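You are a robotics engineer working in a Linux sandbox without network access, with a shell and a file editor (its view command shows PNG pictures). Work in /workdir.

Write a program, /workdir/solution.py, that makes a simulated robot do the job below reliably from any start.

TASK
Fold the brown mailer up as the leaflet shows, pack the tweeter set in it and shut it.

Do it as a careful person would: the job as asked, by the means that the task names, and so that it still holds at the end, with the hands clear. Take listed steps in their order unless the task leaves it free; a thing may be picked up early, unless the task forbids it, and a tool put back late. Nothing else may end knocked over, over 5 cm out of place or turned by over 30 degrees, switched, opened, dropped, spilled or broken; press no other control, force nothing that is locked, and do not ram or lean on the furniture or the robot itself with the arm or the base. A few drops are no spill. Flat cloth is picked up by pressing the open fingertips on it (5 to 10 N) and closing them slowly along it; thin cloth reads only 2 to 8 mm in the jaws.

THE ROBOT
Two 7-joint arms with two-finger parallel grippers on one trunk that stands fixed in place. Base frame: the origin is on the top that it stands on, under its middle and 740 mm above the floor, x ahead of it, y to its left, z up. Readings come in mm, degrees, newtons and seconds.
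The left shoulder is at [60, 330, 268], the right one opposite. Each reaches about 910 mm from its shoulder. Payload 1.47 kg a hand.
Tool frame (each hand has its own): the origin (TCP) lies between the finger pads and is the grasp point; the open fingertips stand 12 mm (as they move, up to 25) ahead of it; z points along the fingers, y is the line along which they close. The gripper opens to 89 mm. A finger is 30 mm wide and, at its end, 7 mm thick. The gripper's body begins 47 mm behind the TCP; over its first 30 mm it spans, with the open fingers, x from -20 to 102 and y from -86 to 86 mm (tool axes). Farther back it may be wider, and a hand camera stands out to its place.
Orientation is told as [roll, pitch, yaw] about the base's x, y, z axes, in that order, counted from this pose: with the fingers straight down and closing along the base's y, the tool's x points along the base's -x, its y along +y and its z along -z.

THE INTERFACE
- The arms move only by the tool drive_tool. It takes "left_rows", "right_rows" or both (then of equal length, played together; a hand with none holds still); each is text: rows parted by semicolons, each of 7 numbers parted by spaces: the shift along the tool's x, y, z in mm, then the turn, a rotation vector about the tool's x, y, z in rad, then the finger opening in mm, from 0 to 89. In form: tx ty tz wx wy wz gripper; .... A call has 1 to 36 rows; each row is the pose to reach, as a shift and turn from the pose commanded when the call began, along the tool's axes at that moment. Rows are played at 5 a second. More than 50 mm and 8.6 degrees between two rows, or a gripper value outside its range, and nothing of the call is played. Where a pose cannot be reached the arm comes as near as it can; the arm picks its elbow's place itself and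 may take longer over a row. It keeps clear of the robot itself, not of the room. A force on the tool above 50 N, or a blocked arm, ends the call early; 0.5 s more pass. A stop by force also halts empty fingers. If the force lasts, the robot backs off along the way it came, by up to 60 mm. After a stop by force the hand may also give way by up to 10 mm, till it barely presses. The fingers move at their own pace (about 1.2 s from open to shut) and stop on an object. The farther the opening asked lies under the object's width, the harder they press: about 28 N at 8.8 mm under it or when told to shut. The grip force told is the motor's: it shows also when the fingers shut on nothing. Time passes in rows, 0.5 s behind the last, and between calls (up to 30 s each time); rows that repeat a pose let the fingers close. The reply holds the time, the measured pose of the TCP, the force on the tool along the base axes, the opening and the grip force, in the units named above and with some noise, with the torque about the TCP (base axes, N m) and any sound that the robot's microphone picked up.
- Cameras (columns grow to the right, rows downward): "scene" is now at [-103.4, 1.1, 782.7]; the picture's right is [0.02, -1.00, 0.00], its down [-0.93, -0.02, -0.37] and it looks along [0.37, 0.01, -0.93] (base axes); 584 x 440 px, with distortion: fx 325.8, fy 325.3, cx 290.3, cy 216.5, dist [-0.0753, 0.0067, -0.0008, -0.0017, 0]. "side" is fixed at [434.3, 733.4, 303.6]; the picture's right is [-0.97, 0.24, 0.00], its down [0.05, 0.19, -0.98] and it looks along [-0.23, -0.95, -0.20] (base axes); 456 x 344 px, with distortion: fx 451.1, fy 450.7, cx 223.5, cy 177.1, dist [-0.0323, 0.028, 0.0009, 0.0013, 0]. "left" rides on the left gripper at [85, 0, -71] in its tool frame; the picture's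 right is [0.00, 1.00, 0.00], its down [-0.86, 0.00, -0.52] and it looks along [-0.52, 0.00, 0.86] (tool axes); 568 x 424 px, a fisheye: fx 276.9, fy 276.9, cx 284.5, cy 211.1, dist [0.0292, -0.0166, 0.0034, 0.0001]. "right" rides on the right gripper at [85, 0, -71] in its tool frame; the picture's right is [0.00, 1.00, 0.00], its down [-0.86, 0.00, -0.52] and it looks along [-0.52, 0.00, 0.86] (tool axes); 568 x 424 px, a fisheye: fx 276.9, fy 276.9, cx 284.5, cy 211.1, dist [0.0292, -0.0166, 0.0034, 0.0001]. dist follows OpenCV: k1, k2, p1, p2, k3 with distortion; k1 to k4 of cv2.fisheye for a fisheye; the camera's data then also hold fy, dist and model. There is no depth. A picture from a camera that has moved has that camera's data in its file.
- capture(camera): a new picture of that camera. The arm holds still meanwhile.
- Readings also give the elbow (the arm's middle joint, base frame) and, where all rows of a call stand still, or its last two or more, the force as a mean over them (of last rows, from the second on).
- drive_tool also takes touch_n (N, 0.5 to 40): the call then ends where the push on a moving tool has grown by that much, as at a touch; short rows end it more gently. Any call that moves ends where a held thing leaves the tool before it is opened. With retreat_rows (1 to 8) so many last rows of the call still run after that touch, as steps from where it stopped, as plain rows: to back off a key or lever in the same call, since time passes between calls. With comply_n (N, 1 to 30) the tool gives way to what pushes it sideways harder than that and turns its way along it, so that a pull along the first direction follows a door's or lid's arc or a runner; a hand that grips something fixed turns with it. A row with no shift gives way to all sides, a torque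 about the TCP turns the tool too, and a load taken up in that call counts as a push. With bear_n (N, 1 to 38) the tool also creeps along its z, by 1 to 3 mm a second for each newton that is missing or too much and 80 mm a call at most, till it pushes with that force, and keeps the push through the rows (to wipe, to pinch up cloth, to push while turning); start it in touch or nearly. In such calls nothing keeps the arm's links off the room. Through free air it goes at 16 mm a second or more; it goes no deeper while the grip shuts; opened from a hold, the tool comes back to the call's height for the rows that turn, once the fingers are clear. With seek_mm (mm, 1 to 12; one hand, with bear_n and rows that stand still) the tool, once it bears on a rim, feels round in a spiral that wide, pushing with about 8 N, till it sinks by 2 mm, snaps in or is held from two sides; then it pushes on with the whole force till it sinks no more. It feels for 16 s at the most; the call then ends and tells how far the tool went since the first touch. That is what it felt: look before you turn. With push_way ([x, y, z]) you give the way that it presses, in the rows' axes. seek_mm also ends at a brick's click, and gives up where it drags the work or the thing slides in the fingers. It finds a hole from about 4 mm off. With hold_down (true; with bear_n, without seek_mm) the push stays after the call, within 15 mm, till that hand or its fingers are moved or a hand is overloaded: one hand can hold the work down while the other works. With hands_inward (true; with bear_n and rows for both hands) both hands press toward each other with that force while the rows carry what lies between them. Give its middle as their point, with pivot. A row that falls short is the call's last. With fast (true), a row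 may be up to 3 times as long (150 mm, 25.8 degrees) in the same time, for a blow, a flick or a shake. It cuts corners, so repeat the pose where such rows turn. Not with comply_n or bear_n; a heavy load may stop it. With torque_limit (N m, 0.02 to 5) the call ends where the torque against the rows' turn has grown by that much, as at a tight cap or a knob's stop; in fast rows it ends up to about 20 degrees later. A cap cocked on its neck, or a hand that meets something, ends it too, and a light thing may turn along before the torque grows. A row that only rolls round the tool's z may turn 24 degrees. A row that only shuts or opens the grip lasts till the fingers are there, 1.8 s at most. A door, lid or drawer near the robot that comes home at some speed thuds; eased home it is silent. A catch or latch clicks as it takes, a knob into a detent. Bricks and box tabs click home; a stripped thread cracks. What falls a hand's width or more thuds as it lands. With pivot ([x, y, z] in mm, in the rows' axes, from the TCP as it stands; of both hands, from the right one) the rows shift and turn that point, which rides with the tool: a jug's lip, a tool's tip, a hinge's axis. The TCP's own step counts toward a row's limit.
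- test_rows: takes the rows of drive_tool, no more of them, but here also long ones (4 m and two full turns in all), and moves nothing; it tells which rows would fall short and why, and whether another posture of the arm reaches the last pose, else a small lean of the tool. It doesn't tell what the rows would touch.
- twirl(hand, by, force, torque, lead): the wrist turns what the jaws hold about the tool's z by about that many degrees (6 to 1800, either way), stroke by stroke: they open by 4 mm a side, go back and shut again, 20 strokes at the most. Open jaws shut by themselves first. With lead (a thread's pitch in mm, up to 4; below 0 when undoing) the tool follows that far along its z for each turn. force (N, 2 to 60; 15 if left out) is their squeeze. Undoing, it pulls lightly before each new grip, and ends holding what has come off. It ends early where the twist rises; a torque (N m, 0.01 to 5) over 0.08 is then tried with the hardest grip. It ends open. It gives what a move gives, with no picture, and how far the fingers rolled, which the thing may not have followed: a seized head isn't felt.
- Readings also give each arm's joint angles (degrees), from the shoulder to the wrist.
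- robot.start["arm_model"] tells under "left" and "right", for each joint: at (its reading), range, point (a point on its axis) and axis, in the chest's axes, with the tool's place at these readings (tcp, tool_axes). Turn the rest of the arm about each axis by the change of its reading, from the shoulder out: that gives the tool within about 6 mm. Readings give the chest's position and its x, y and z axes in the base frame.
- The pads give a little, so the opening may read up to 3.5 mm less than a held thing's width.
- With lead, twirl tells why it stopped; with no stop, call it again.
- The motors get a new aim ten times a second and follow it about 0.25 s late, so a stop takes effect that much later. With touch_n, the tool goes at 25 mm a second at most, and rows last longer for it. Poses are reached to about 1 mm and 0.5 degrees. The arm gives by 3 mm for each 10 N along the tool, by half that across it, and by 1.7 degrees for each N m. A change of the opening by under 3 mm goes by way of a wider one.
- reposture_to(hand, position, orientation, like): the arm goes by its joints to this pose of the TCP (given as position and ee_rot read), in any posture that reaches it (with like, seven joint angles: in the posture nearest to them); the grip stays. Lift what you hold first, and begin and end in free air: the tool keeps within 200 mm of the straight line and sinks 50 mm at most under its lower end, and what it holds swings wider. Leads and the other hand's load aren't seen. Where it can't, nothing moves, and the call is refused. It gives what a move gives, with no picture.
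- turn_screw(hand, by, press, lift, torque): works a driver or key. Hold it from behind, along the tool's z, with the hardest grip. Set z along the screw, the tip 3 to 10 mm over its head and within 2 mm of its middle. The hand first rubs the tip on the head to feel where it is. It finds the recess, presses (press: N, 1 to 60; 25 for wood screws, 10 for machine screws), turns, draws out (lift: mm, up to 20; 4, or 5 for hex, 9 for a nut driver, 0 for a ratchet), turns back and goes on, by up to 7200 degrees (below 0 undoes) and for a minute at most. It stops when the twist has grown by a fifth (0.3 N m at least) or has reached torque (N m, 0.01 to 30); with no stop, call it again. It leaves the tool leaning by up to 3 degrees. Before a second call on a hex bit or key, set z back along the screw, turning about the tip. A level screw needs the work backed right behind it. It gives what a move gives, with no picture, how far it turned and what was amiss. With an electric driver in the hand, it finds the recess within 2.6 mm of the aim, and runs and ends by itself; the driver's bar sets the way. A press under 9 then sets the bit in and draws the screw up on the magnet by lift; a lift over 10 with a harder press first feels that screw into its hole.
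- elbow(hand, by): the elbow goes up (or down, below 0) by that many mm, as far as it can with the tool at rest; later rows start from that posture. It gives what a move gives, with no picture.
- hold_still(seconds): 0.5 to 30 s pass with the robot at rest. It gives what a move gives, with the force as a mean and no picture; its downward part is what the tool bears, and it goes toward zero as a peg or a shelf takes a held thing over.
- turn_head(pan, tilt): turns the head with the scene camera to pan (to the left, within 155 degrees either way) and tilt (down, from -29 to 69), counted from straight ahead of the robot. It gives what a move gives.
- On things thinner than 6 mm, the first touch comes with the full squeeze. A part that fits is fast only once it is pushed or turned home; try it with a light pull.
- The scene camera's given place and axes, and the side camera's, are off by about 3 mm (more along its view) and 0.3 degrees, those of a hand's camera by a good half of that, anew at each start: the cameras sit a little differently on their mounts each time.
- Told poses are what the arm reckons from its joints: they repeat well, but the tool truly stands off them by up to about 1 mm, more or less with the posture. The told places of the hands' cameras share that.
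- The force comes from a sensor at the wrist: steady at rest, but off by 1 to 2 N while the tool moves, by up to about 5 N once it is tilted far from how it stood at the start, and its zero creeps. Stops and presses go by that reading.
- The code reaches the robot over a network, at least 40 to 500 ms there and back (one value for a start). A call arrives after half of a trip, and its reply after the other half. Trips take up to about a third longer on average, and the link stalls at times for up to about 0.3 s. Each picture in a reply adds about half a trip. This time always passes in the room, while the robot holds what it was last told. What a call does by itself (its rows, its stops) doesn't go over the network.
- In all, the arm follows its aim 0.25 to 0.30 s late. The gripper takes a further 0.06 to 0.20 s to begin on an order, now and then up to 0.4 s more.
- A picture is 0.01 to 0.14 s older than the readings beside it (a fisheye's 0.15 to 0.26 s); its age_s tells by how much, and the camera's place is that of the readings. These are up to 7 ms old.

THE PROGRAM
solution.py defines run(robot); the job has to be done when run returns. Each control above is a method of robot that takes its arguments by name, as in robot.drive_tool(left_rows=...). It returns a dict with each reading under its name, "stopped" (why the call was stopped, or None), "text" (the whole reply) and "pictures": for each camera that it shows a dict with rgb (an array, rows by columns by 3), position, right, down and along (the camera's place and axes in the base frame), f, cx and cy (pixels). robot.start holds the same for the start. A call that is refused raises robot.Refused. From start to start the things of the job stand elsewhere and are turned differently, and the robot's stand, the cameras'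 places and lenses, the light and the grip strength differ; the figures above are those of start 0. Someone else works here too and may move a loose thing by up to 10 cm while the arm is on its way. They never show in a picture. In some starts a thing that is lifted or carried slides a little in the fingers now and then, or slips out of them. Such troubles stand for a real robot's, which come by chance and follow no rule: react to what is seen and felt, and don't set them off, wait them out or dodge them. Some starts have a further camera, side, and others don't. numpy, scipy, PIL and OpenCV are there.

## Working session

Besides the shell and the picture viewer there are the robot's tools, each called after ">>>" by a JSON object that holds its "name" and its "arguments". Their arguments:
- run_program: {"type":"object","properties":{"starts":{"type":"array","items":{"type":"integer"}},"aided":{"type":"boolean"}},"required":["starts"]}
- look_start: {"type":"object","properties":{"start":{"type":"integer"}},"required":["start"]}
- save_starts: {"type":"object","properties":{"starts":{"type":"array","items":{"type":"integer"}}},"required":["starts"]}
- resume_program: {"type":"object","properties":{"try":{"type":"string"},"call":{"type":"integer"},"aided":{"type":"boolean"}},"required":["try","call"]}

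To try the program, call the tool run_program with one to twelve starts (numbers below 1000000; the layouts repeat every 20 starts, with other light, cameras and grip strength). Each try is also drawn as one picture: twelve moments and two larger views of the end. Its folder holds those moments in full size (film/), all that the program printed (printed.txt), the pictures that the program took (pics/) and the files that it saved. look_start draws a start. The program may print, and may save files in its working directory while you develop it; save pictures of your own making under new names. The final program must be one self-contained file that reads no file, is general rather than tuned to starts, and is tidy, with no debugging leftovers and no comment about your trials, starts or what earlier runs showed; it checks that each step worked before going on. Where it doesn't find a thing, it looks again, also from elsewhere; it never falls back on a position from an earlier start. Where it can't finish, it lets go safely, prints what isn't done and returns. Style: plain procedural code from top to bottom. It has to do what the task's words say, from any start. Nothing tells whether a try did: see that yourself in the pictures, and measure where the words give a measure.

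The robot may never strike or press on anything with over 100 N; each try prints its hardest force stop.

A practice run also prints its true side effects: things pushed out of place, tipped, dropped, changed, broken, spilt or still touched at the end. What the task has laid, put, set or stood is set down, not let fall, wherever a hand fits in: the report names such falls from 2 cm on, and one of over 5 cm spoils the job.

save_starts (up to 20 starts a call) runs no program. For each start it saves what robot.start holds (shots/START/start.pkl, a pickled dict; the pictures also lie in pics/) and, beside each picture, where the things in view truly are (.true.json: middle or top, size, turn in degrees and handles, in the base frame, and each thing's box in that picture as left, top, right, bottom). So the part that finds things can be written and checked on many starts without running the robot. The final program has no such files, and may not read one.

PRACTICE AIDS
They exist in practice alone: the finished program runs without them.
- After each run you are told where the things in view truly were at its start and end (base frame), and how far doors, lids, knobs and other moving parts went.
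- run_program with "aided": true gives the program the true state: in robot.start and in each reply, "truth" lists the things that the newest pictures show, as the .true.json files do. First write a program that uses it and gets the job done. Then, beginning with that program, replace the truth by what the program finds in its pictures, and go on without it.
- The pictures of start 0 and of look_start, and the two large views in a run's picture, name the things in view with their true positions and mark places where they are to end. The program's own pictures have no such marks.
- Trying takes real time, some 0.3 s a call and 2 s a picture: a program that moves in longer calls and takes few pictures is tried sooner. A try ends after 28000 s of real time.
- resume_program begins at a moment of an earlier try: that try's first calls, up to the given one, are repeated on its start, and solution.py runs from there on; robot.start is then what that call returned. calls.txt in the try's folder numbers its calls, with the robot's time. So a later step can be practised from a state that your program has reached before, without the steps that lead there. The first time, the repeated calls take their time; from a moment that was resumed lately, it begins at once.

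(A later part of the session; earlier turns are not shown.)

View /workdir/v.png

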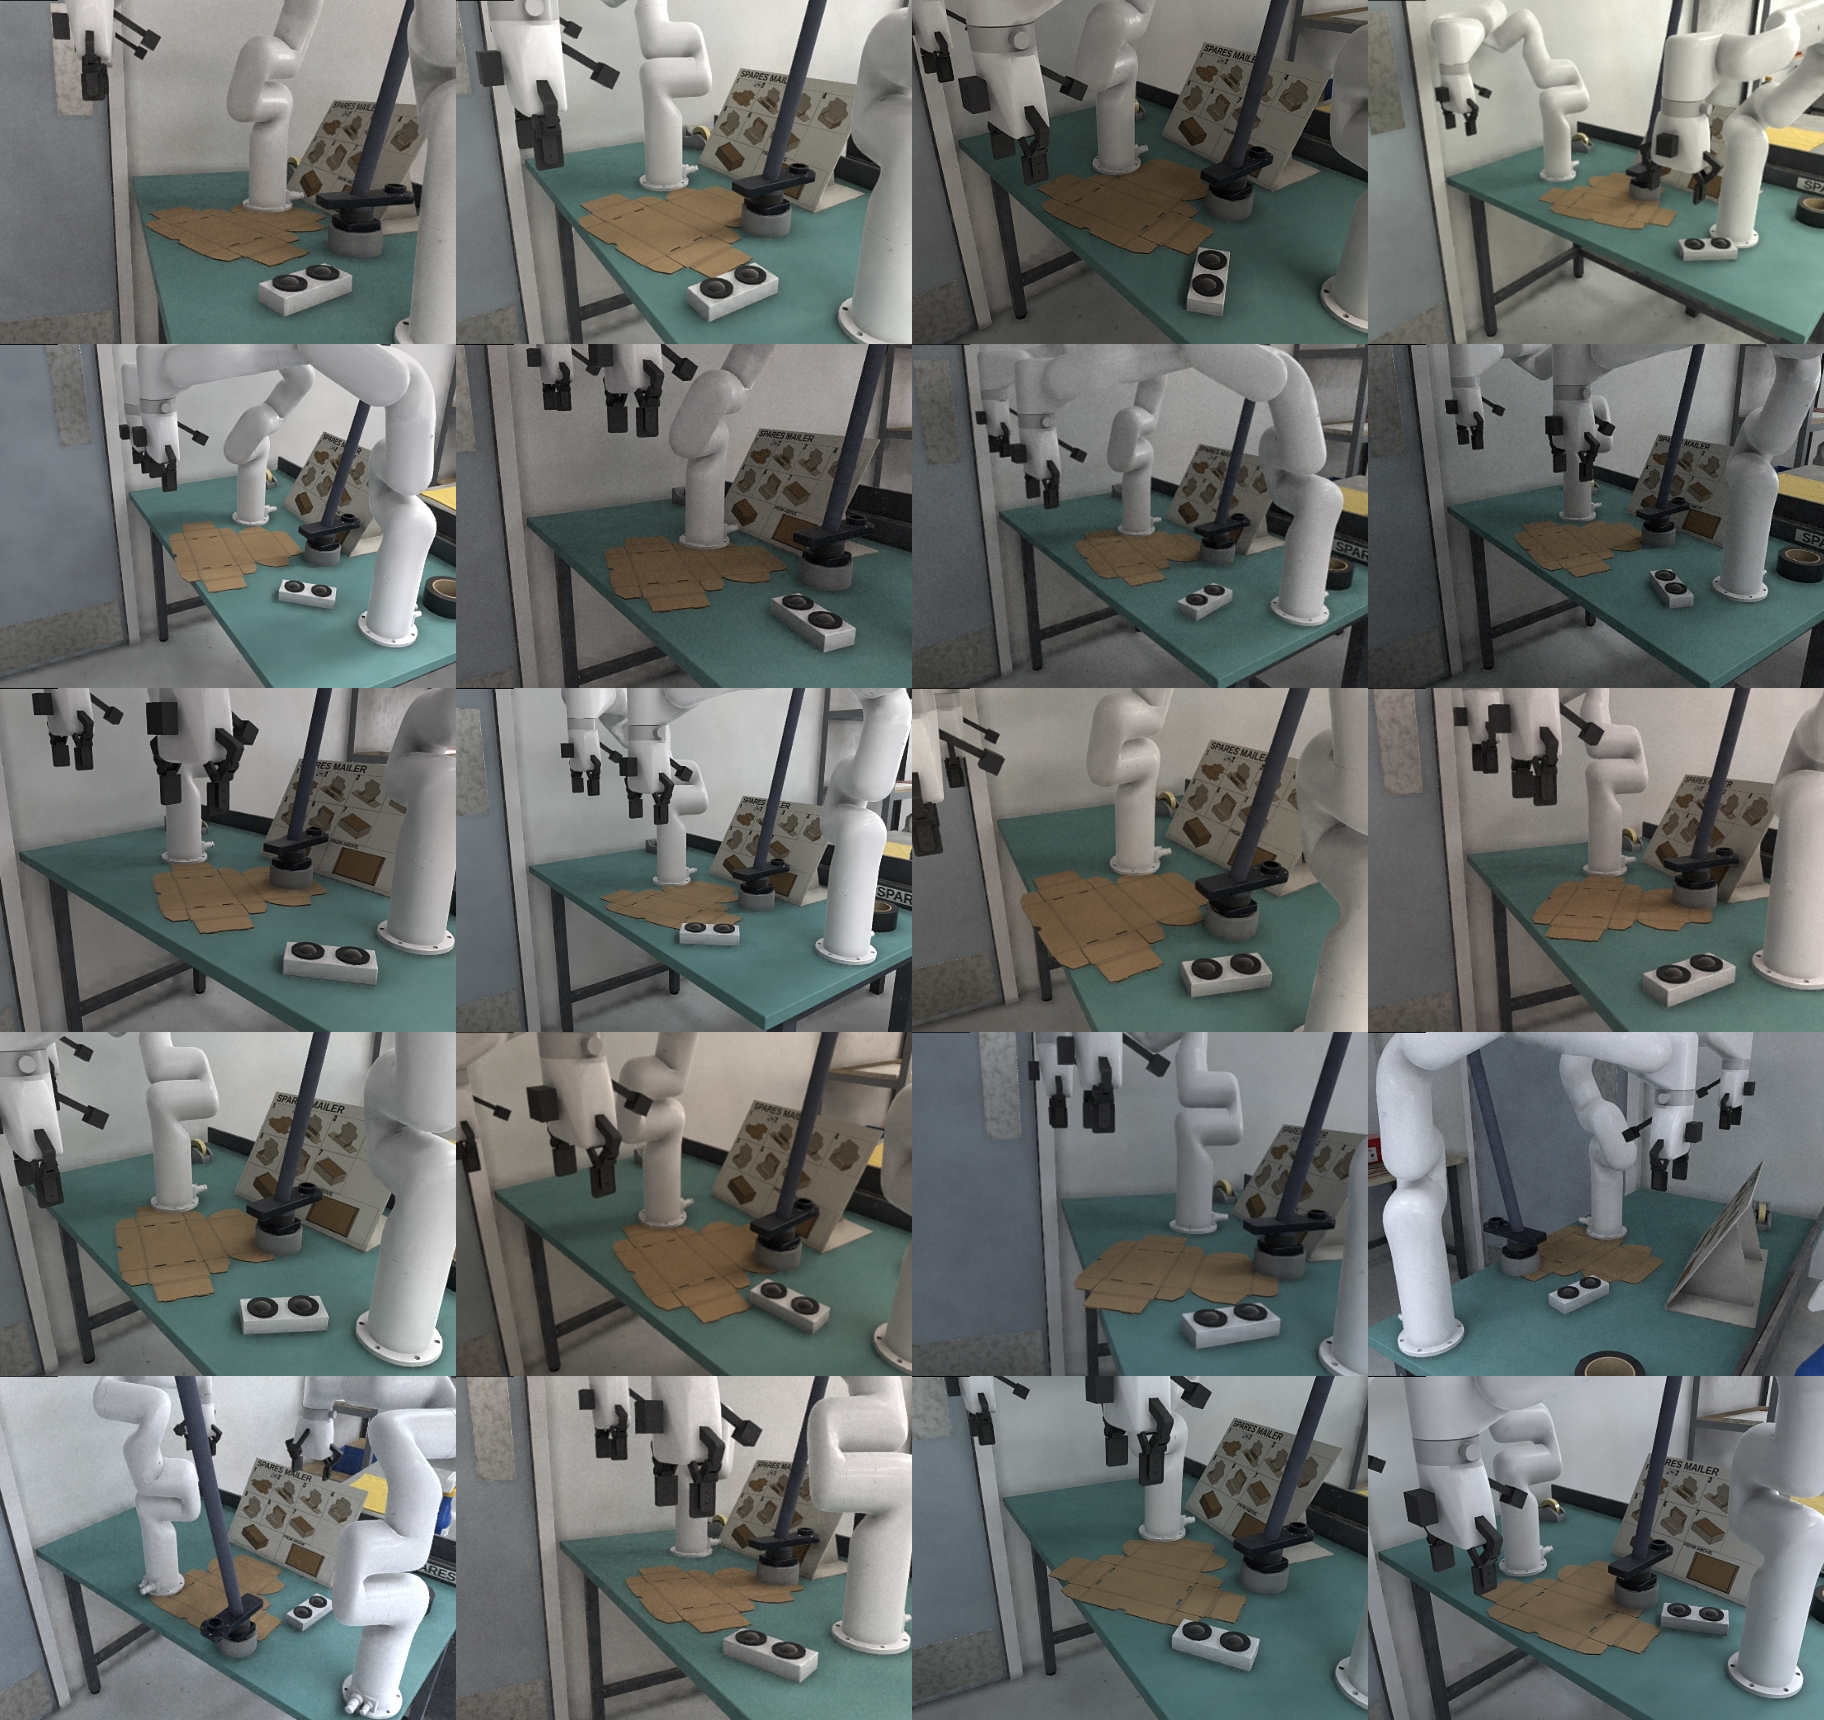

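```bash
mkdir -p /workdir/dev; cd /workdir; cat > dev/lib.py <<'EOF'
import numpy as np, cv2, json, pickle
from scipy.spatial.transform import Rotation as Rot, Slerp
np.set_printoptions(suppress=True, precision=1, linewidth=160)
R0 = np.diag([-1.0, 1.0, -1.0])
HANDS = ("left", "right")
S = {}

def rot(axis, deg):
    v = np.eye(3)["xyz".index(axis)] if isinstance(axis, str) else np.asarray(axis, float) / np.linalg.norm(axis)
    return Rot.from_rotvec(v * np.radians(deg)).as_matrix()

def measured(hand):
    r = S["last"]
    return np.array(r[hand + "_position"], float), Rot.from_euler("xyz", r[hand + "_ee_rot"], degrees=True).as_matrix() @ R0

def begin(robot):
    S["robot"] = robot; S["last"] = robot.start; S["n"] = 0
    S["cmd"] = {h: measured(h) for h in HANDS}
    S["grip"] = {h: min(89, max(0, robot.start[h + "_grip_width"])) for h in HANDS}
    S["truth"] = {}
    note(robot.start)

def note(r):
    S["last"] = r
    for t in r.get("truth", None) or []:
        if isinstance(t, dict): S["truth"][t["name"]] = t
    return r

def steps(p0, R0_, p1, R1, mm, deg):
    ang = np.degrees(Rot.from_matrix(R0_.T @ R1).magnitude())
    return max(1, int(np.ceil(max(np.linalg.norm(p1 - p0) / mm, ang / deg) - 1e-6)))

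def expand(ways, mm=40, deg=8):
    """ways: {hand: [(p,R,g),...]} equal length; returns dense rows"""
    cur = {h: (S["cmd"][h][0], S["cmd"][h][1], S["grip"][h]) for h in ways}
    out = {h: [] for h in ways}
    for i in range(max(len(w) for w in ways.values())):
        nxt = {}
        for h, w in ways.items():
            p, R, g = w[min(i, len(w) - 1)]
            nxt[h] = (cur[h][0] if p is None else np.asarray(p, float), cur[h][1] if R is None else R, cur[h][2] if g is None else g)
        n = max(steps(*cur[h][:2], *nxt[h][:2], mm, deg) for h in ways)
        for h in ways:
            a, b = cur[h], nxt[h]
            w = Rot.from_matrix(a[1].T @ b[1]).as_rotvec()
            for k in range(1, n + 1):
                out[h].append((a[0] + (b[0] - a[0]) * k / n, a[1] @ Rot.from_rotvec(w * k / n).as_matrix(), a[2] + (b[2] - a[2]) * k / n))
        cur = nxt
    return out

def rows_text(hand, rows):
    p0, Rc = S["cmd"][hand]
    return "; ".join("%.2f %.2f %.2f %.5f %.5f %.5f %.1f" % (*(Rc.T @ (p - p0)), *Rot.from_matrix(Rc.T @ R).as_rotvec(), min(89, max(0, g))) for p, R, g in rows)

def drive(ways, mm=40, deg=8, **kw):
    dense = expand(ways, mm, deg)
    n = len(next(iter(dense.values())))
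    i = 0
    while i < n:
        j = min(n, i + 36)
        for h in dense:
            for k in range(i, j):
                if Rot.from_matrix(S["cmd"][h][1].T @ dense[h][k][1]).magnitude() > 2.8:
                    j = min(j, k); break
        args = {h + "_rows": rows_text(h, dense[h][i:j]) for h in dense}
        r = note(S["robot"].drive_tool(**args, **kw))
        S["n"] += 1
        for h in dense:
            p, R, g = dense[h][j - 1]
            S["grip"][h] = g
            S["cmd"][h] = (p, R)
            if r["stopped"] or "bear_n" in kw or "comply_n" in kw:
                S["cmd"][h] = measured(h)
            else:
                e = np.linalg.norm(measured(h)[0] - p)
                if e > 5: print("  !! off", h, measured(h)[0] - p, r["text"][:300].replace("\n", " | "))
        if r["stopped"]:
            print("  stopped:", r["stopped"])
            return r
        i = j
    return r

def go(hand, p=None, R=None, g=None, **kw):
    return drive({hand: [(p, R, g)]}, **kw)

def down(yaw):
    return rot("z", yaw) @ R0

def show(tag=""):
    r = S["last"]
    print(tag, "t=%.1f" % r["t"], " ".join("%s p=%s r=%s F=%s g=%.1f" % (h[0], np.array(r[h + "_position"]), np.array(r[h + "_ee_rot"]), np.array(r[h + "_wrist_force"]), r[h + "_grip_width"]) for h in HANDS))

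def snap(cam):
    r = S["robot"].capture(camera=cam)
    if "left_position" in r: note(r)
    else:
        for t in r.get("truth", None) or []: S["truth"][t["name"]] = t
    return r["pictures"][cam]
EOF
cat > solution.py <<'EOF'
import sys; sys.path.insert(0,'/workdir/dev')
from lib import *
def run(robot):
    begin(robot)
    print(robot.start.keys()); print(robot.start['truth'])
    print([m for m in dir(robot) if not m.startswith('_')])
    r=drive({'left':[([330,120,300],down(-90),89)], 'right':[([330,-170,250],down(0),0)]})
    print(r.keys()); print(r['text']); print(r['pictures'].keys())
    r=robot.capture(camera='right'); print(r.keys(), r['text'])
    r=drive({'left':[([330,200,300],down(-90),89)], 'right':[([330,-170,130],down(0),89)]})
    snap('right')
    go('right',[250,-170,130]); snap('right')
    go('right',[330,-80,130]); snap('right')
    go('right',[330,-250,130]); snap('right')
    print(robot.test_rows(right_rows='0 0 -30 0 0 0 89; 200 0 -30 0 0 0 89;300 0 -30 0 0 0 89'))
EOF
```

```text
(no output)
```

>>> {"name": "run_program", "arguments": {"starts": [4], "aided": true}}

```text
start 4: the program ran to its end; ended at 13 s after 11 calls; force stops 0; side effects: none; picture: runs/003_start4/film.png
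truly, at the start (base frame, mm): brown mailer middle [279.0, -168.0, 2.0], turned 80.0 degrees; tweeter set middle [155.0, 154.0, 19.0], turned 138.0 degrees; brown mailer inside top [275.0, -168.0, 3.0], turned 80.0 degrees; brown mailer left front ear middle [338.0, -301.0, 2.0], turned to -0.0 degrees (shut 90.0, open 0.0); brown mailer front wall middle [361.0, -183.0, 2.0], turned to 0.0 degrees (shut 90.0, open 0.0); brown mailer left outer wall middle [257.0, -291.0, 2.0], turned to -0.0 degrees (shut 90.0, open 0.0); brown mailer left wall top middle [251.0, -321.0, 2.0], turned to 0.0 degrees (shut 90.0, open 0.0); brown mailer left inner wall middle [246.0, -349.0, 2.0], turned to 0.0 degrees (shut 90.0, open 0.0); brown mailer right front ear middle [381.0, -65.0, 2.0], turned to -0.0 degrees (shut 90.0, open 0.0); brown mailer right inner wall middle [312.0, 13.0, 2.0], turned to 0.0 degrees (shut 90.0, open 0.0); brown mailer right wall top middle [307.0, -16.0, 2.0], turned to 0.0 degrees (shut 90.0, open 0.0); brown mailer left back ear middle [177.0, -271.0, 2.0], turned to 0.0 degrees (shut 90.0, open 0.0); brown mailer right outer wall middle [302.0, -45.0, 2.0], turned to -0.0 degrees (shut 90.0, open 0.0); brown mailer back wall middle [197.0, -153.0, 2.0], turned to -0.0 degrees (shut 90.0, open 0.0); brown mailer right back ear middle [220.0, -36.0, 2.0], turned to 0.0 degrees (shut 90.0, open 0.0); brown mailer left lid wing middle [97.0, -243.0, 2.0], turned to 0.0 degrees (shut 90.0, open 0.0)
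truly, at the end (base frame, mm): brown mailer middle [279.0, -168.0, 2.0], turned 80.0 degrees; tweeter set middle [155.0, 154.0, 19.0], turned 138.0 degrees; brown mailer inside top [275.0, -168.0, 3.0], turned 80.0 degrees; brown mailer left front ear middle [338.0, -301.0, 2.0], turned to -0.0 degrees (shut 90.0, open 0.0); brown mailer front wall middle [361.0, -183.0, 2.0], turned to 0.0 degrees (shut 90.0, open 0.0); brown mailer left outer wall middle [257.0, -291.0, 2.0], turned to -0.0 degrees (shut 90.0, open 0.0); brown mailer left wall top middle [251.0, -321.0, 2.0], turned to 0.0 degrees (shut 90.0, open 0.0); brown mailer left inner wall middle [246.0, -349.0, 2.0], turned to 0.0 degrees (shut 90.0, open 0.0); brown mailer left back ear middle [177.0, -271.0, 2.0], turned to 0.0 degrees (shut 90.0, open 0.0); brown mailer back wall middle [197.0, -153.0, 2.0], turned to -0.0 degrees (shut 90.0, open 0.0); brown mailer right front ear middle [381.0, -65.0, 2.0], turned to -0.0 degrees (shut 90.0, open 0.0); brown mailer right outer wall middle [302.0, -45.0, 2.0], turned to -0.0 degrees (shut 90.0, open 0.0); brown mailer left lid wing middle [97.0, -243.0, 2.0], turned to 0.0 degrees (shut 90.0, open 0.0); brown mailer right wall top middle [307.0, -16.0, 2.0], turned to 0.0 degrees (shut 90.0, open 0.0); brown mailer lid middle [117.0, -139.0, 2.0], turned to -0.0 degrees (shut 90.0, open 0.0); brown mailer right back ear middle [220.0, -36.0, 2.0], turned to 0.0 degrees (shut 90.0, open 0.0)
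truly, parts that move: brown mailer left front ear turns from 90 (shut) to 0 (open) degrees: -0 at the start, -0 to -0 on the way, -0 at the end; brown mailer front wall turns from 90 (shut) to 0 (open) degrees: 0 at the start, 0 to 0 on the way, 0 at the end; brown mailer left outer wall turns from 90 (shut) to 0 (open) degrees: -0 at the start, -0 to -0 on the way, -0 at the end; brown mailer left wall top turns from 90 (shut) to 0 (open) degrees: 0 at the start, 0 to 0 on the way, 0 at the end; brown mailer left inner wall turns from 90 (shut) to 0 (open) degrees: 0 at the start, 0 to 0 on the way, 0 at the end; brown mailer right front ear turns from 90 (shut) to 0 (open) degrees: -0 at the start, -0 to -0 on the way, -0 at the end; brown mailer right inner wall turns from 90 (shut) to 0 (open) degrees: 0 at the start, 0 to 0 on the way, 0 at the end; brown mailer right wall top turns from 90 (shut) to 0 (open) degrees: 0 at the start, 0 to 0 on the way, 0 at the end
 0.0], 'pivot': [345.0, -277.0, 2.0], 'now': -0.0, 'shut_open': [90.0, 0.0]}, {'name': 'brown mailer front wall', 'centre': [361.0, -183.0, 2.0], 'moves': 'turns', 'axis': [-0.18, -0.98, 0.0], 'pivot': [335.0, -178.0, 2.0], 'now': 0.0, 'shut_open': [90.0, 0.0]}, {'name': 'brown mailer left outer wall', 'centre': [257.0, -291.0, 2.0], 'moves': 'turns', 'axis': [-0.98, 0.18, 0.0], 'pivot': [262.0, -265.0, 2.0], 'now': -0.0, 'shut_open': [90.0, 0.0]}, {'name': 'brown mailer left wall top', 'centre': [251.0, -321.0, 2.0], 'moves': 'turns', 'axis': [-0.98, 0.18, 0.0], 'pivot': [252.0, -317.0, 2.0], 'now': 0.0, 'shut_open': [90.0, 0.0]}, {'name': 'brown mailer left inner wall', 'centre': [246.0, -349.0, 2.0], 'handles': [[243.0, -367.0, 2.0]], 'moves': 'turns', 'axis': [-0.98, 0.18, 0.0], 'pivot': [251.0, -324.0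, 2.0], 'now': 0.0, 'shut_open': [90.0, 0.0]}, {'name': 'brown mailer left back ear', 'centre': [177.0, -271.0, 2.0], 'handles': [[178.0, -291.0, 2.0]], 'moves': 'turns', 'axis': [-0.98, 0.18, 0.0], 'pivot': [180.0, -247.0, 2.0], 'now': 0.0, 'shut_open': [90.0, 0.0]}, {'name': 'brown mailer back wall', 'centre': [197.0, -153.0, 2.0], 'moves': 'turns', 'axis': [0.18, 0.98, 0.0], 'pivot': [224.0, -158.0, 2.0], 'now': -0.0, 'shut_open': [90.0, 0.0]}, {'name': 'brown mailer right front ear', 'centre': [381.0, -65.0, 2.0], 'handles': [[381.0, -45.0, 2.0]], 'moves': 'turns', 'axis': [0.98, -0.18, 0.0], 'pivot': [379.0, -90.0, 2.0], 'now': -0.0, 'shut_open': [90.0, 0.0]}, {'name': 'brown mailer right outer wall', 'centre': [302.0, -45.0, 2.0], 'moves': 'turns', 'axis': [0.98, -0.18, 0.0], 'pivot': [297.0, -72.0, 2.0], 'now': -0.0, 'shut_open': [90.0, 0.0]}, {'name': 'brown mailer left lid wing', 'centre': [97.0, -243.0, 2.0], 'handles': [[82.0, -257.0, 2.0]], 'moves': 'turns', 'axis': [-0.98, 0.18, 0.0], 'pivot': [103.0, -225.0, 2.0], 'now': 0.0, 'shut_open': [90.0, 0.0]}, {'name': 'brown mailer right wall top', 'centre': [307.0, -16.0, 2.0], 'moves': 'turns', 'axis': [0.98, -0.18, 0.0], 'pivot': [306.0, -19.0, 2.0], 'now': 0.0, 'shut_open': [90.0, 0.0]}, {'name': 'brown mailer lid', 'centre': [117.0, -139.0, 2.0], 'moves': 'turns', 'axis': [0.18, 0.98, 0.0], 'pivot': [172.0, -149.0, 2.0], 'now': -0.0, 'shut_open': [90.0, 0.0]}, {'name': 'brown mailer right back ear', 'centre': [220.0, -36.0, 2.0], 'handles': [[228.0, -17.0, 2.0]], 'moves': 'turns', 'axis': [0.98, -0.18, 0.0], 'pivot': [214.0, -60.0, 2.0], 'now': 0.0, 'shut_open': [90.0, 0.0]}], 'pictures': {}}
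```

```bash
cd /workdir; ls runs/003_start4 runs/003_start4/pics runs/003_start4/film; cut -c1-700 runs/003_start4/printed.txt; cat runs/003_start4/calls.txt | cut -c1-200
cat > dev/mont.py <<'EOF'
import sys
from PIL import Image, ImageDraw
# usage: mont.py cols scale files...
cols=int(sys.argv[1]); sc=float(sys.argv[2]); fs=sys.argv[3:]
ims=[Image.open(f).convert('RGB') for f in fs]
W=int(max(i.size[0] for i in ims)*sc); H=int(max(i.size[1] for i in ims)*sc)
M=Image.new('RGB',(W*cols,H*((len(ims)+cols-1)//cols)))
for k,(f,i) in enumerate(zip(fs,ims)):
    i=i.resize((int(i.size[0]*sc),int(i.size[1]*sc)),Image.LANCZOS)
    ImageDraw.Draw(i).text((3,3),f.split('/')[-1],fill=(255,255,0))
    M.paste(i,((k%cols)*W,(k//cols)*H))
M.save('/workdir/v.png')
EOF
python3 dev/mont.py 2 1.5 $(ls runs/003_start4/pics/*right.png | tail -4)
```

```text
runs/003_start4:
calls.txt
film
film.png
pics
printed.txt
solution.py

runs/003_start4/film:
00_0s.png
01_0s.png
02_5s.png
03_5s.png
04_5s.png
05_5s.png
06_10s.png
07_10s.png
08_10s.png
09_10s.png
10_13s.png
11_13s.png

runs/003_start4/pics:
000_left.json
000_left.png
000_right.json
000_right.png
000_scene.json
000_scene.png
000_side.json
000_side.png
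003_right.json
003_right.png
005_right.json
005_right.png
007_right.json
007_right.png
010_right.json
010_right.png
012_right.json
012_right.png
dict_keys(['stopped', 'text', 't', 'left_position', 'left_ee_rot', 'left_wrist_force', 'left_ft_torque', 'left_grip_width', 'left_gripper_force', 'left_joint angles', 'left_elbow', 'right_position', 'right_ee_rot', 'right_wrist_force', 'right_ft_torque', 'right_grip_width', 'right_gripper_force', 'right_joint angles', 'right_elbow', 'chest position', 'chest axes', 'truth', 'pictures', 'arm_model'])
[{'name': 'brown mailer', 'centre': [279.0, -168.0, 2.0], 'size': [196.0, 113.0, 3.0], 'yaw': 80.0, 'tilt': 0, 'foot_top_z': [0.0, 3.0]}, {'name': 'tweeter set', 'centre': [155.0, 154.0, 19.0], 'size': [135.0, 57.0, 38.0], 'yaw': 138.0, 'tilt': 0, 'foot_top_z': [0.0, 38.0]}, {'name': 'brown mailer inside', 'top': [275.0, -168.0, 3.0], 'size': [152.0, 86.0], 'yaw': 80.0}, {'name': 'brown mailer left front ear', 'centre': [338.0, -301.0, 2.0], 'handles': [[331.0, -319.0, 2.0]], 'moves': 'turns', 'axis': [-0.98, 0.18, 0.0], 'pivot': [345.0, -277.0, 2.0], 'now': -0.0, 'shut_open': [90.0, 0.0]}, {'name': 'brown mailer front wall', 'centre': [361.0, -183.0, 2.0], 'moves': 'turns', 'axis': [-0.18, 
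['Refused', 'start']
dict_keys(['stopped', 'text', 't', 'left_position', 'left_ee_rot', 'left_wrist_force', 'left_ft_torque', 'left_grip_width', 'left_gripper_force', 'left_joint angles', 'left_elbow', 'right_position', 'right_ee_rot', 'right_wrist_force', 'right_ft_torque', 'right_grip_width', 'right_gripper_force', 'right_joint angles', 'right_elbow', "left joints allow a turn about the tool's z of", "right joints allow a turn about the tool's z of", 'chest position', 'chest axes', 'truth', 'pictures'])
t: 5.0
left_position: [330.1, 120.2, 300.1]
left_ee_rot: [0.2, -0.3, -89.9]
left_wrist_force: [0.1, -0.1, 0.1]
left_ft_torque: [0.02, 0.0, 0.0]
left_grip_width: 88.8
left_gripper_force: 0.1
left_joint angles: [138.1, -79.6, -48.2, 124.2, -55.0, 115.9, -175.3]
left_elbow: [296.1, 488.9, 356.0]
right_position: [330.3, -170.3, 250.0]
right_ee_rot: [-0.3, -0.3, 0.2]
right_wrist_force: [-0.2, -0.3, 0.0]
right_ft_torque: [0.05, -0.03, 0.0]
right_grip_width: 0.0
right_gripper_force: 23.0
right_joint angles: [-41.6, -60.8, 50.7, 138.8, 42.3, 89.5, 168.8]
right_elbow: [-92.0, -140.9, 440.0]
left joints allow a turn about the tool's z of: [20.0, -360.0]
right joints allow a turn about the tool's z of: [10.0, -360.0]
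chest position: [0.1, -0.1, 268.0]
chest axes: [[1.0, 0.0, 0.0], [0.0, 1.0, 0.0], [0.0, 0.0, 1.0]]
dict_keys([])
dict_keys(['stopped', 'text', 'taken', 'truth', 'pictures']) taken
{'stopped': None, 'text': "right hand would fall short: row 2, 3 (row 2: the arm would meet the robot's body; short by 110.0 mm and 0.0 degrees; no clear posture reaches the last pose from here)", 'right hand would fall short': "row 2, 3 (row 2: the arm would meet the robot's body; short by 110.0 mm and 0.0 degrees; no clear posture reaches the last pose from here)", 'truth': [{'name': 'brown mailer', 'centre': [279.0, -168.0, 2.0], 'size': [196.0, 113.0, 3.0], 'yaw': 80.0, 'tilt': 0, 'foot_top_z': [0.0, 3.0]}, {'name': 'tweeter set', 'centre': [155.0, 154.0, 19.0], 'size': [135.0, 57.0, 38.0], 'yaw': 138.0, 'tilt': 0, 'foot_top_z': [0.0, 38.0]}, {'name': 'brown mailer inside', 'top': [275.0
1 5.0 s drive_tool
2 5.3 s capture
3 6.8 s drive_tool
4 7.1 s capture
5 8.3 s drive_tool
6 8.6 s capture
7 10.2 s drive_tool
8 10.5 s capture
9 12.5 s drive_tool
10 12.7 s capture
11 13.1 s test_rows
```

View /workdir/v.png

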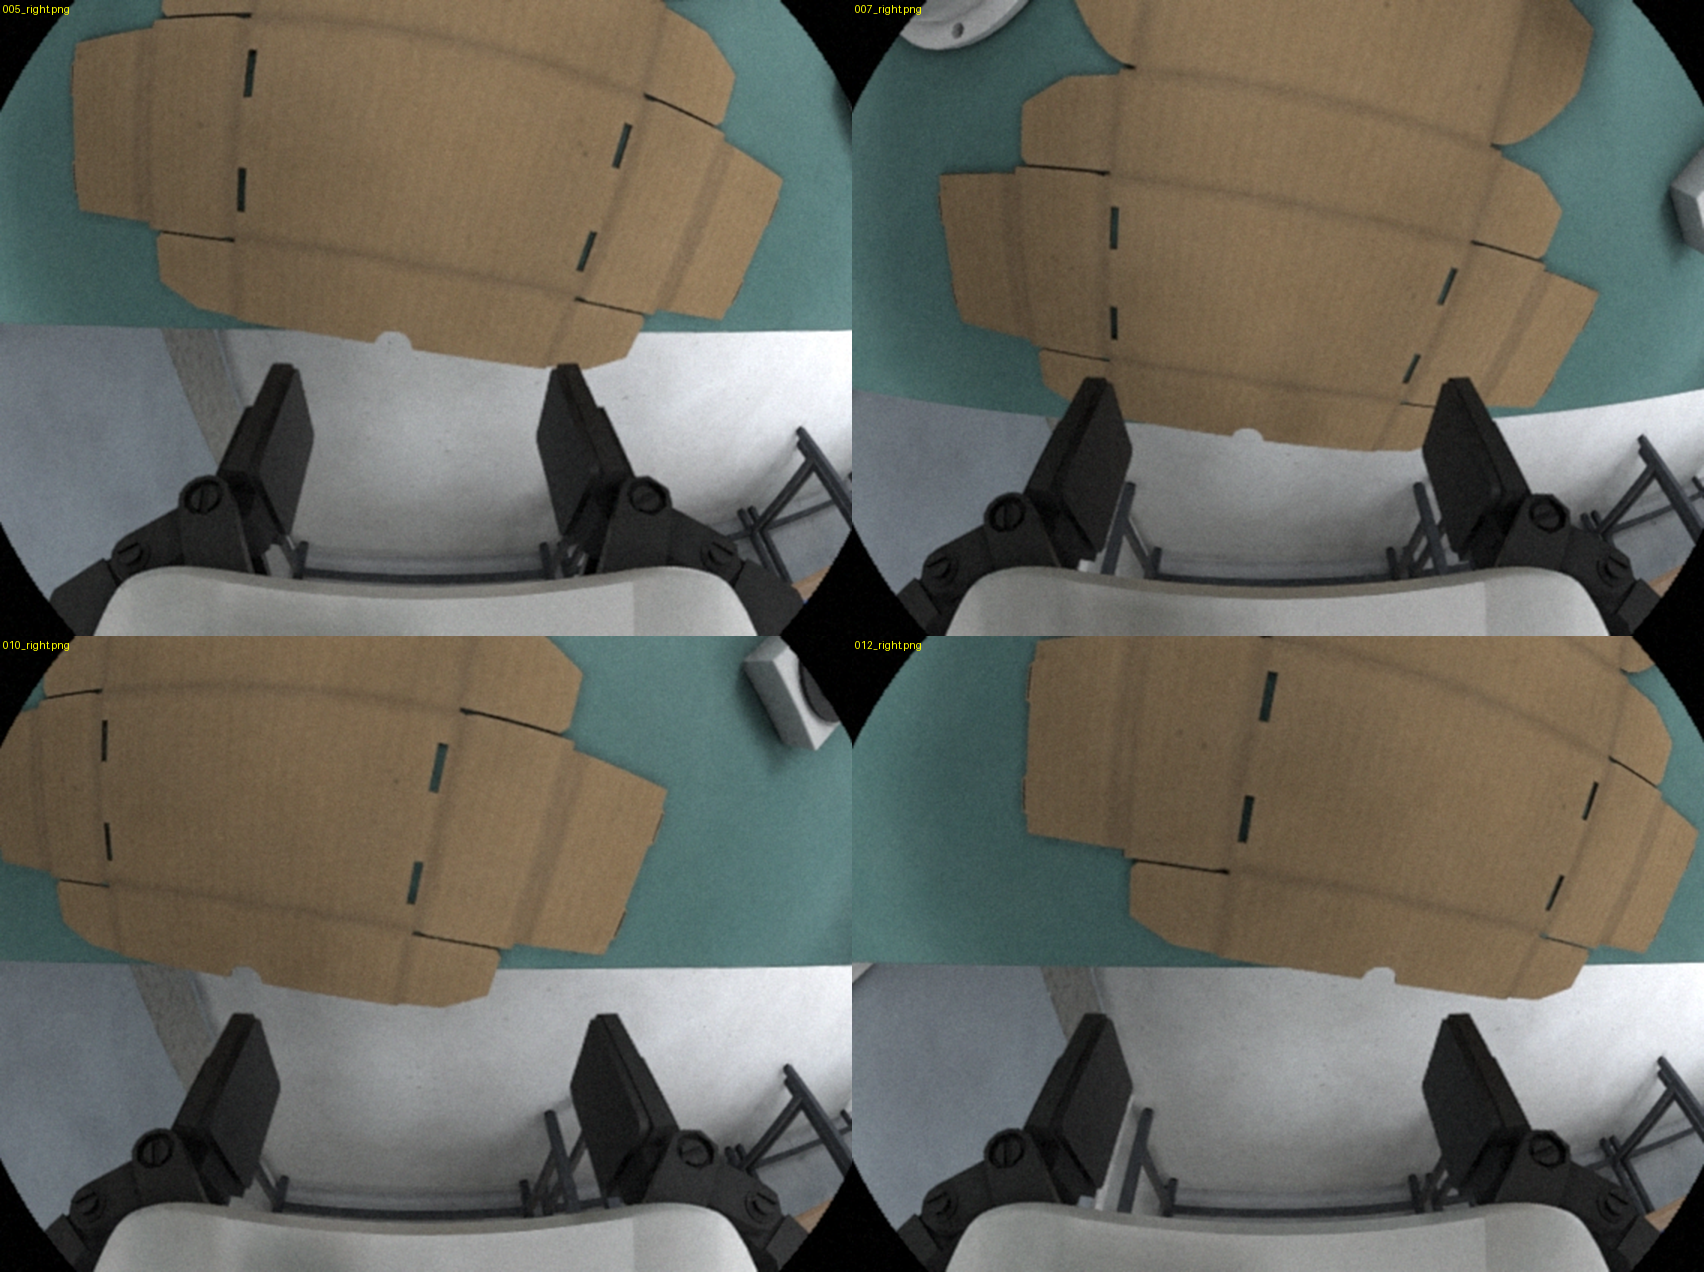

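View /workdir/runs/003_start4/film.png

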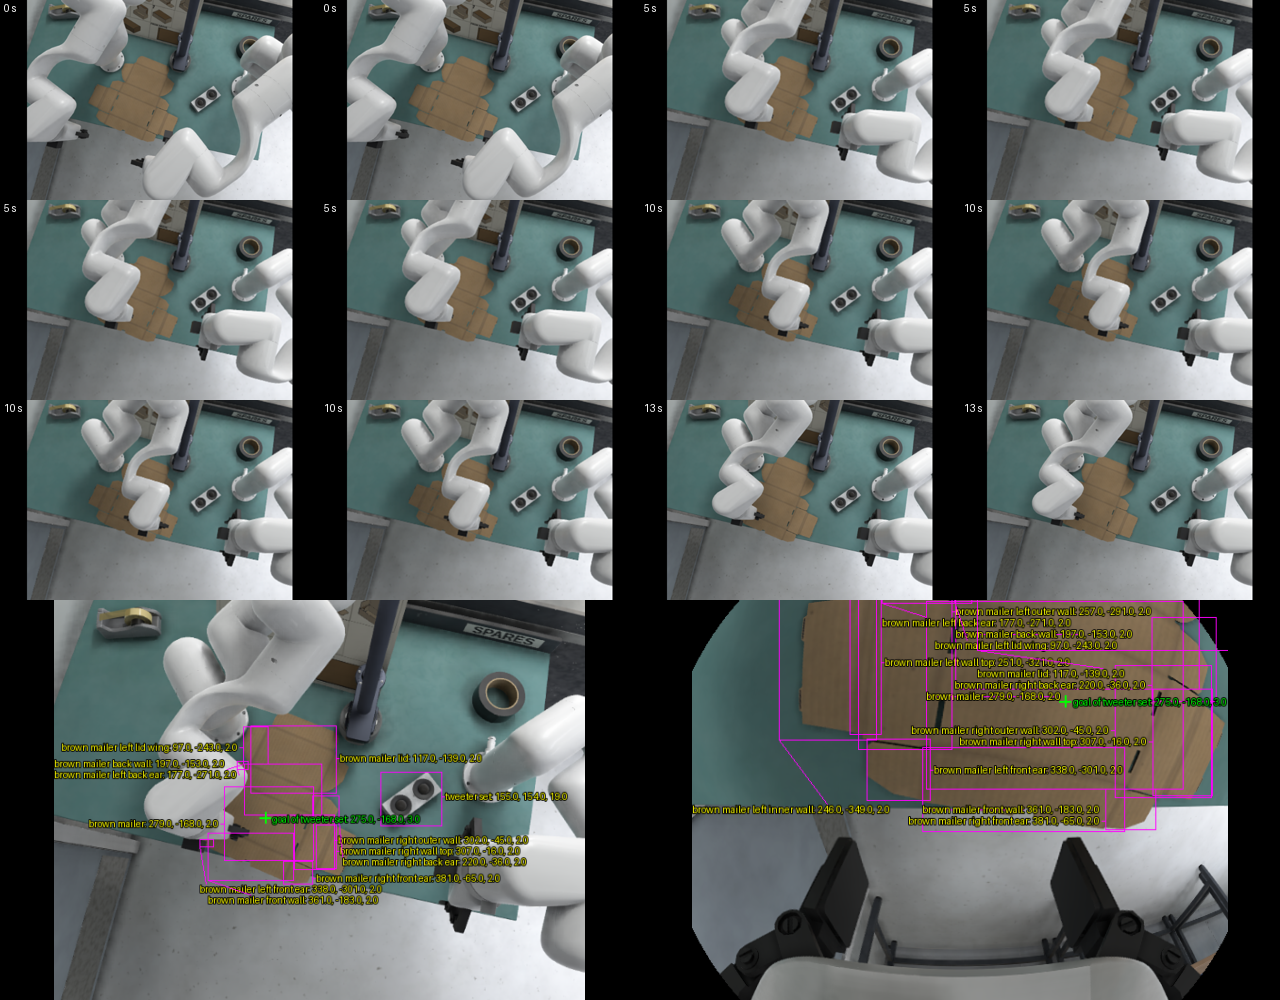

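```bash
cd /workdir; cat > dev/cam.py <<'EOF'
import numpy as np, cv2, json
def load(path):
    d=json.load(open(path.replace('.png','.json'))); d['rgb']=cv2.imread(path)[:,:,::-1].copy(); return d
def project(pic,P):
    P=np.asarray(P,float); d=P-np.array(pic['position'],float)
    x,y,z=d@np.array(pic['right']),d@np.array(pic['down']),d@np.array(pic['along'])
    k=list(pic.get('dist') or [0]*5); fy=pic.get('fy',pic['f'])
    if pic.get('model')=='fisheye':
        r=np.hypot(x,y)+1e-9; t=np.arctan2(r,z); t2=t*t
        s=t*(1+t2*(k[0]+t2*(k[1]+t2*(k[2]+t2*k[3]))))/r
        u,v=x*s,y*s; ok=t<1.25
    else:
        zz=np.maximum(z,1e-3); a,b=x/zz,y/zz; r2=a*a+b*b; g=1+r2*(k[0]+r2*(k[1]+r2*k[4]))
        u=a*g+2*k[2]*a*b+k[3]*(r2+2*a*a); v=b*g+k[2]*(r2+2*b*b)+2*k[3]*a*b; ok=(z>0)&(r2<2.0)
    return np.stack([np.where(ok,u*pic['f']+pic['cx'],-1e3),np.where(ok,v*fy+pic['cy'],-1e3)],-1)
def ortho(pic,c,yaw,x0,x1,y0,y1,res=0.5,z=3):
    a=np.radians(yaw); X,Y=np.meshgrid(np.arange(x0,x1,res),np.arange(y1,y0,-res))
    P=np.stack([c[0]+X*np.cos(a)-Y*np.sin(a),c[1]+X*np.sin(a)+Y*np.cos(a),X*0+z],-1)
    uv=project(pic,P).astype(np.float32)
    return cv2.remap(pic['rgb'],uv[...,0],uv[...,1],cv2.INTER_CUBIC)
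def grid(im,x0,x1,y0,y1,res,step=20):
    im=im.copy()
    for x in np.arange(np.ceil(x0/step)*step,x1,step):
        cv2.putText(im,'%d'%x,(int((x-x0)/res)-10,12),0,0.35,(255,255,0))
        for y in np.arange(np.ceil(y0/step)*step,y1,step):
            cv2.circle(im,(int((x-x0)/res),int((y1-y)/res)),1,(255,0,0) if x and y else (0,0,255),-1)
    for y in np.arange(np.ceil(y0/step)*step,y1,step):
        cv2.putText(im,'%d'%y,(0,int((y1-y)/res)+4),0,0.35,(255,255,0))
    return im
EOF
python3 -c "
import sys; sys.path.insert(0,'dev')
from cam import *
b=(-230,230,-130,290)
A=[grid(ortho(load(f),[279,-168],79.7,*b,res=0.5),*b,0.5) for f in ['runs/003_start4/pics/003_right.png','runs/003_start4/pics/007_right.png']]
cv2.imwrite('v.png',np.hstack(A)[:,:,::-1])
"
```

```text
(no output)
```

View /workdir/v.png

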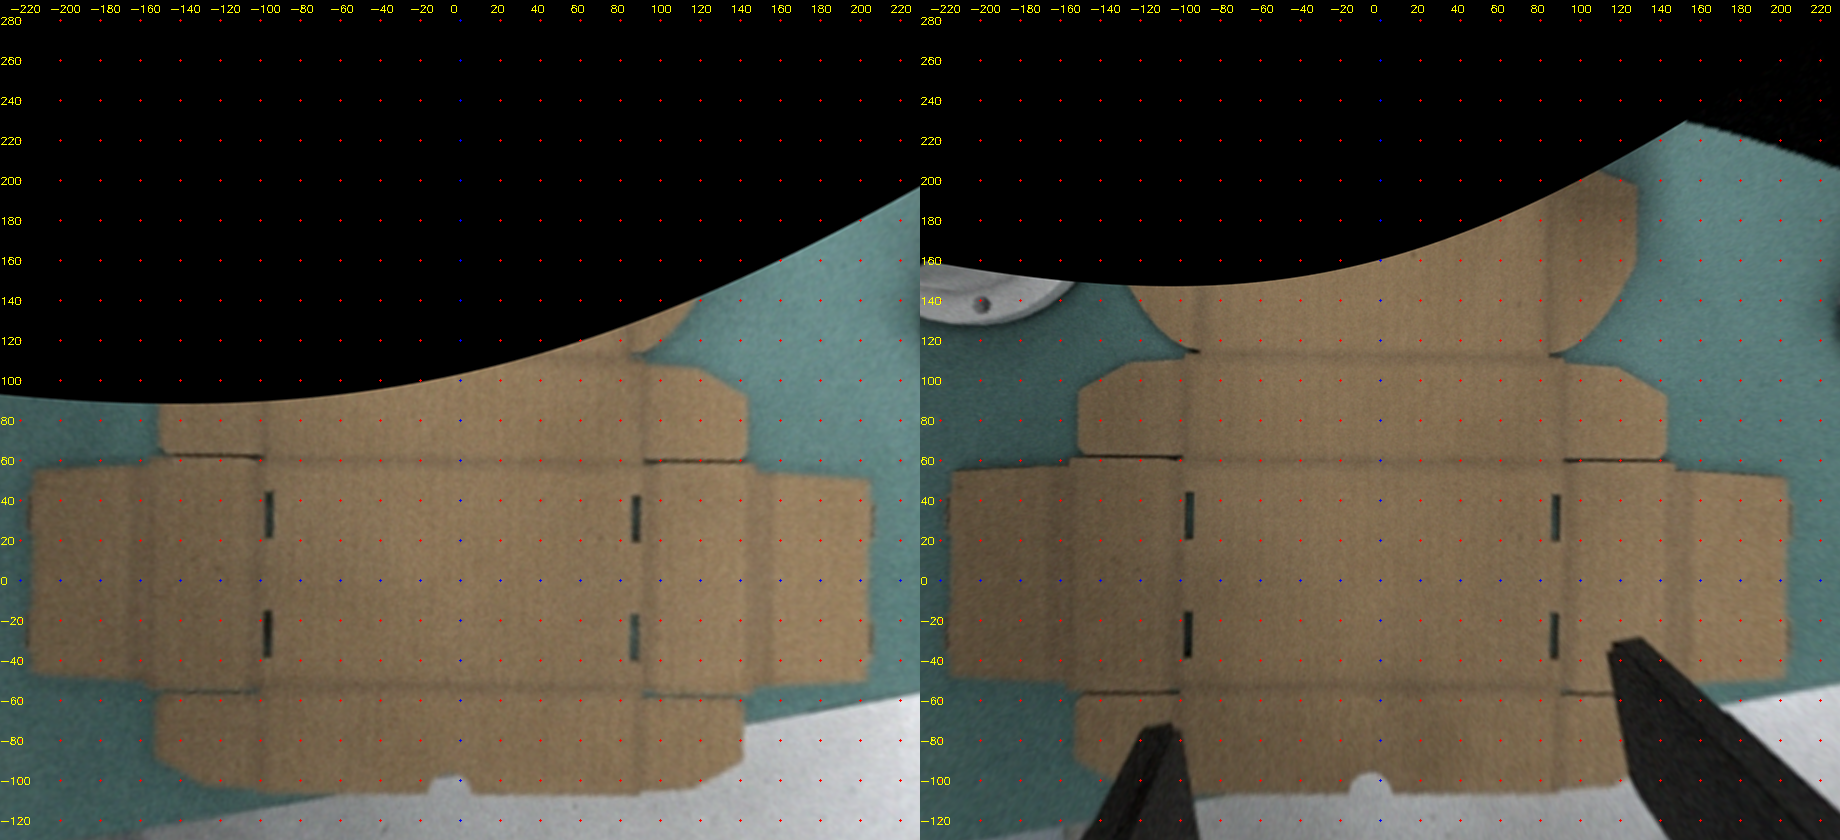

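```bash
cd /workdir; cat > dev/kin0.py <<'EOF'
import pickle,numpy as np
from scipy.spatial.transform import Rotation as Rot
np.set_printoptions(suppress=True,precision=3,linewidth=150)
for h in ('left','right'):
    AX=[];PT=[];TC=[];TA=[]
    for s in range(20):
        d=pickle.load(open(f'shots/{s}/start.pkl','rb')); m=d['arm_model'][h]
        pt=np.array(m['point']); ax=np.array(m['axis']); tcp=np.array(m['tcp']); ta=np.array(m['tool_axes'])
        for j in range(7):
            R=Rot.from_rotvec(ax[j]/np.linalg.norm(ax[j])*np.radians(-m['at'][j])).as_matrix(); o=pt[j].copy()
            pt[j+1:]=(pt[j+1:]-o)@R.T+o; ax[j+1:]=ax[j+1:]@R.T; tcp=R@(tcp-o)+o; ta=ta@R.T
        AX.append(ax);PT.append(pt);TC.append(tcp);TA.append(ta)
    print(h); print(np.hstack([np.mean(AX,0),np.mean(PT,0),np.std(PT,0)])); print(np.mean(TC,0),np.std(TC,0)); print(np.mean(TA,0))
EOF
python3 dev/kin0.py
```

```text
left
[[  0.      0.     -1.     60.    330.      0.      0.      0.      0.   ]
 [  0.      1.      0.     60.    330.      0.      0.      0.      0.   ]
 [  0.      0.     -1.     60.005 329.997 293.031   0.028   0.02    0.029]
 [  0.      1.     -0.    112.507 329.998 293.039   0.026   0.037   0.032]
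 [ -0.      0.     -1.     35.017 329.993 635.54    0.062   0.034   0.048]
 [  0.      1.     -0.     35.017 329.993 635.54    0.062   0.034   0.048]
 [ -0.     -0.     -1.    -40.972 329.998 732.539   0.08    0.034   0.059]]
[-40.95  330.004 882.339] [0.088 0.059 0.06 ]
[[-1.  0.  0.]
 [-0. -1.  0.]
 [ 0.  0.  1.]]
right
[[   0.       0.       1.      60.    -330.       0.       0.       0.       0.   ]
 [   0.       1.       0.      60.    -330.       0.       0.       0.       0.   ]
 [  -0.      -0.       1.      60.013 -330.008  293.023    0.035    0.029    0.023]
 [   0.       1.       0.     112.501 -329.992  293.021    0.035    0.024    0.024]
 [   0.      -0.       1.      34.986 -330.006  635.531    0.069    0.042    0.038]
 [   0.       1.       0.      34.986 -330.006  635.531    0.069    0.042    0.038]
 [   0.      -0.       1.     -40.996 -330.016  732.533    0.065    0.046    0.057]]
[ -40.996 -330.018  882.329] [0.087 0.071 0.056]
[[-1.  0.  0.]
 [-0. -1. -0.]
 [ 0. -0.  1.]]
```

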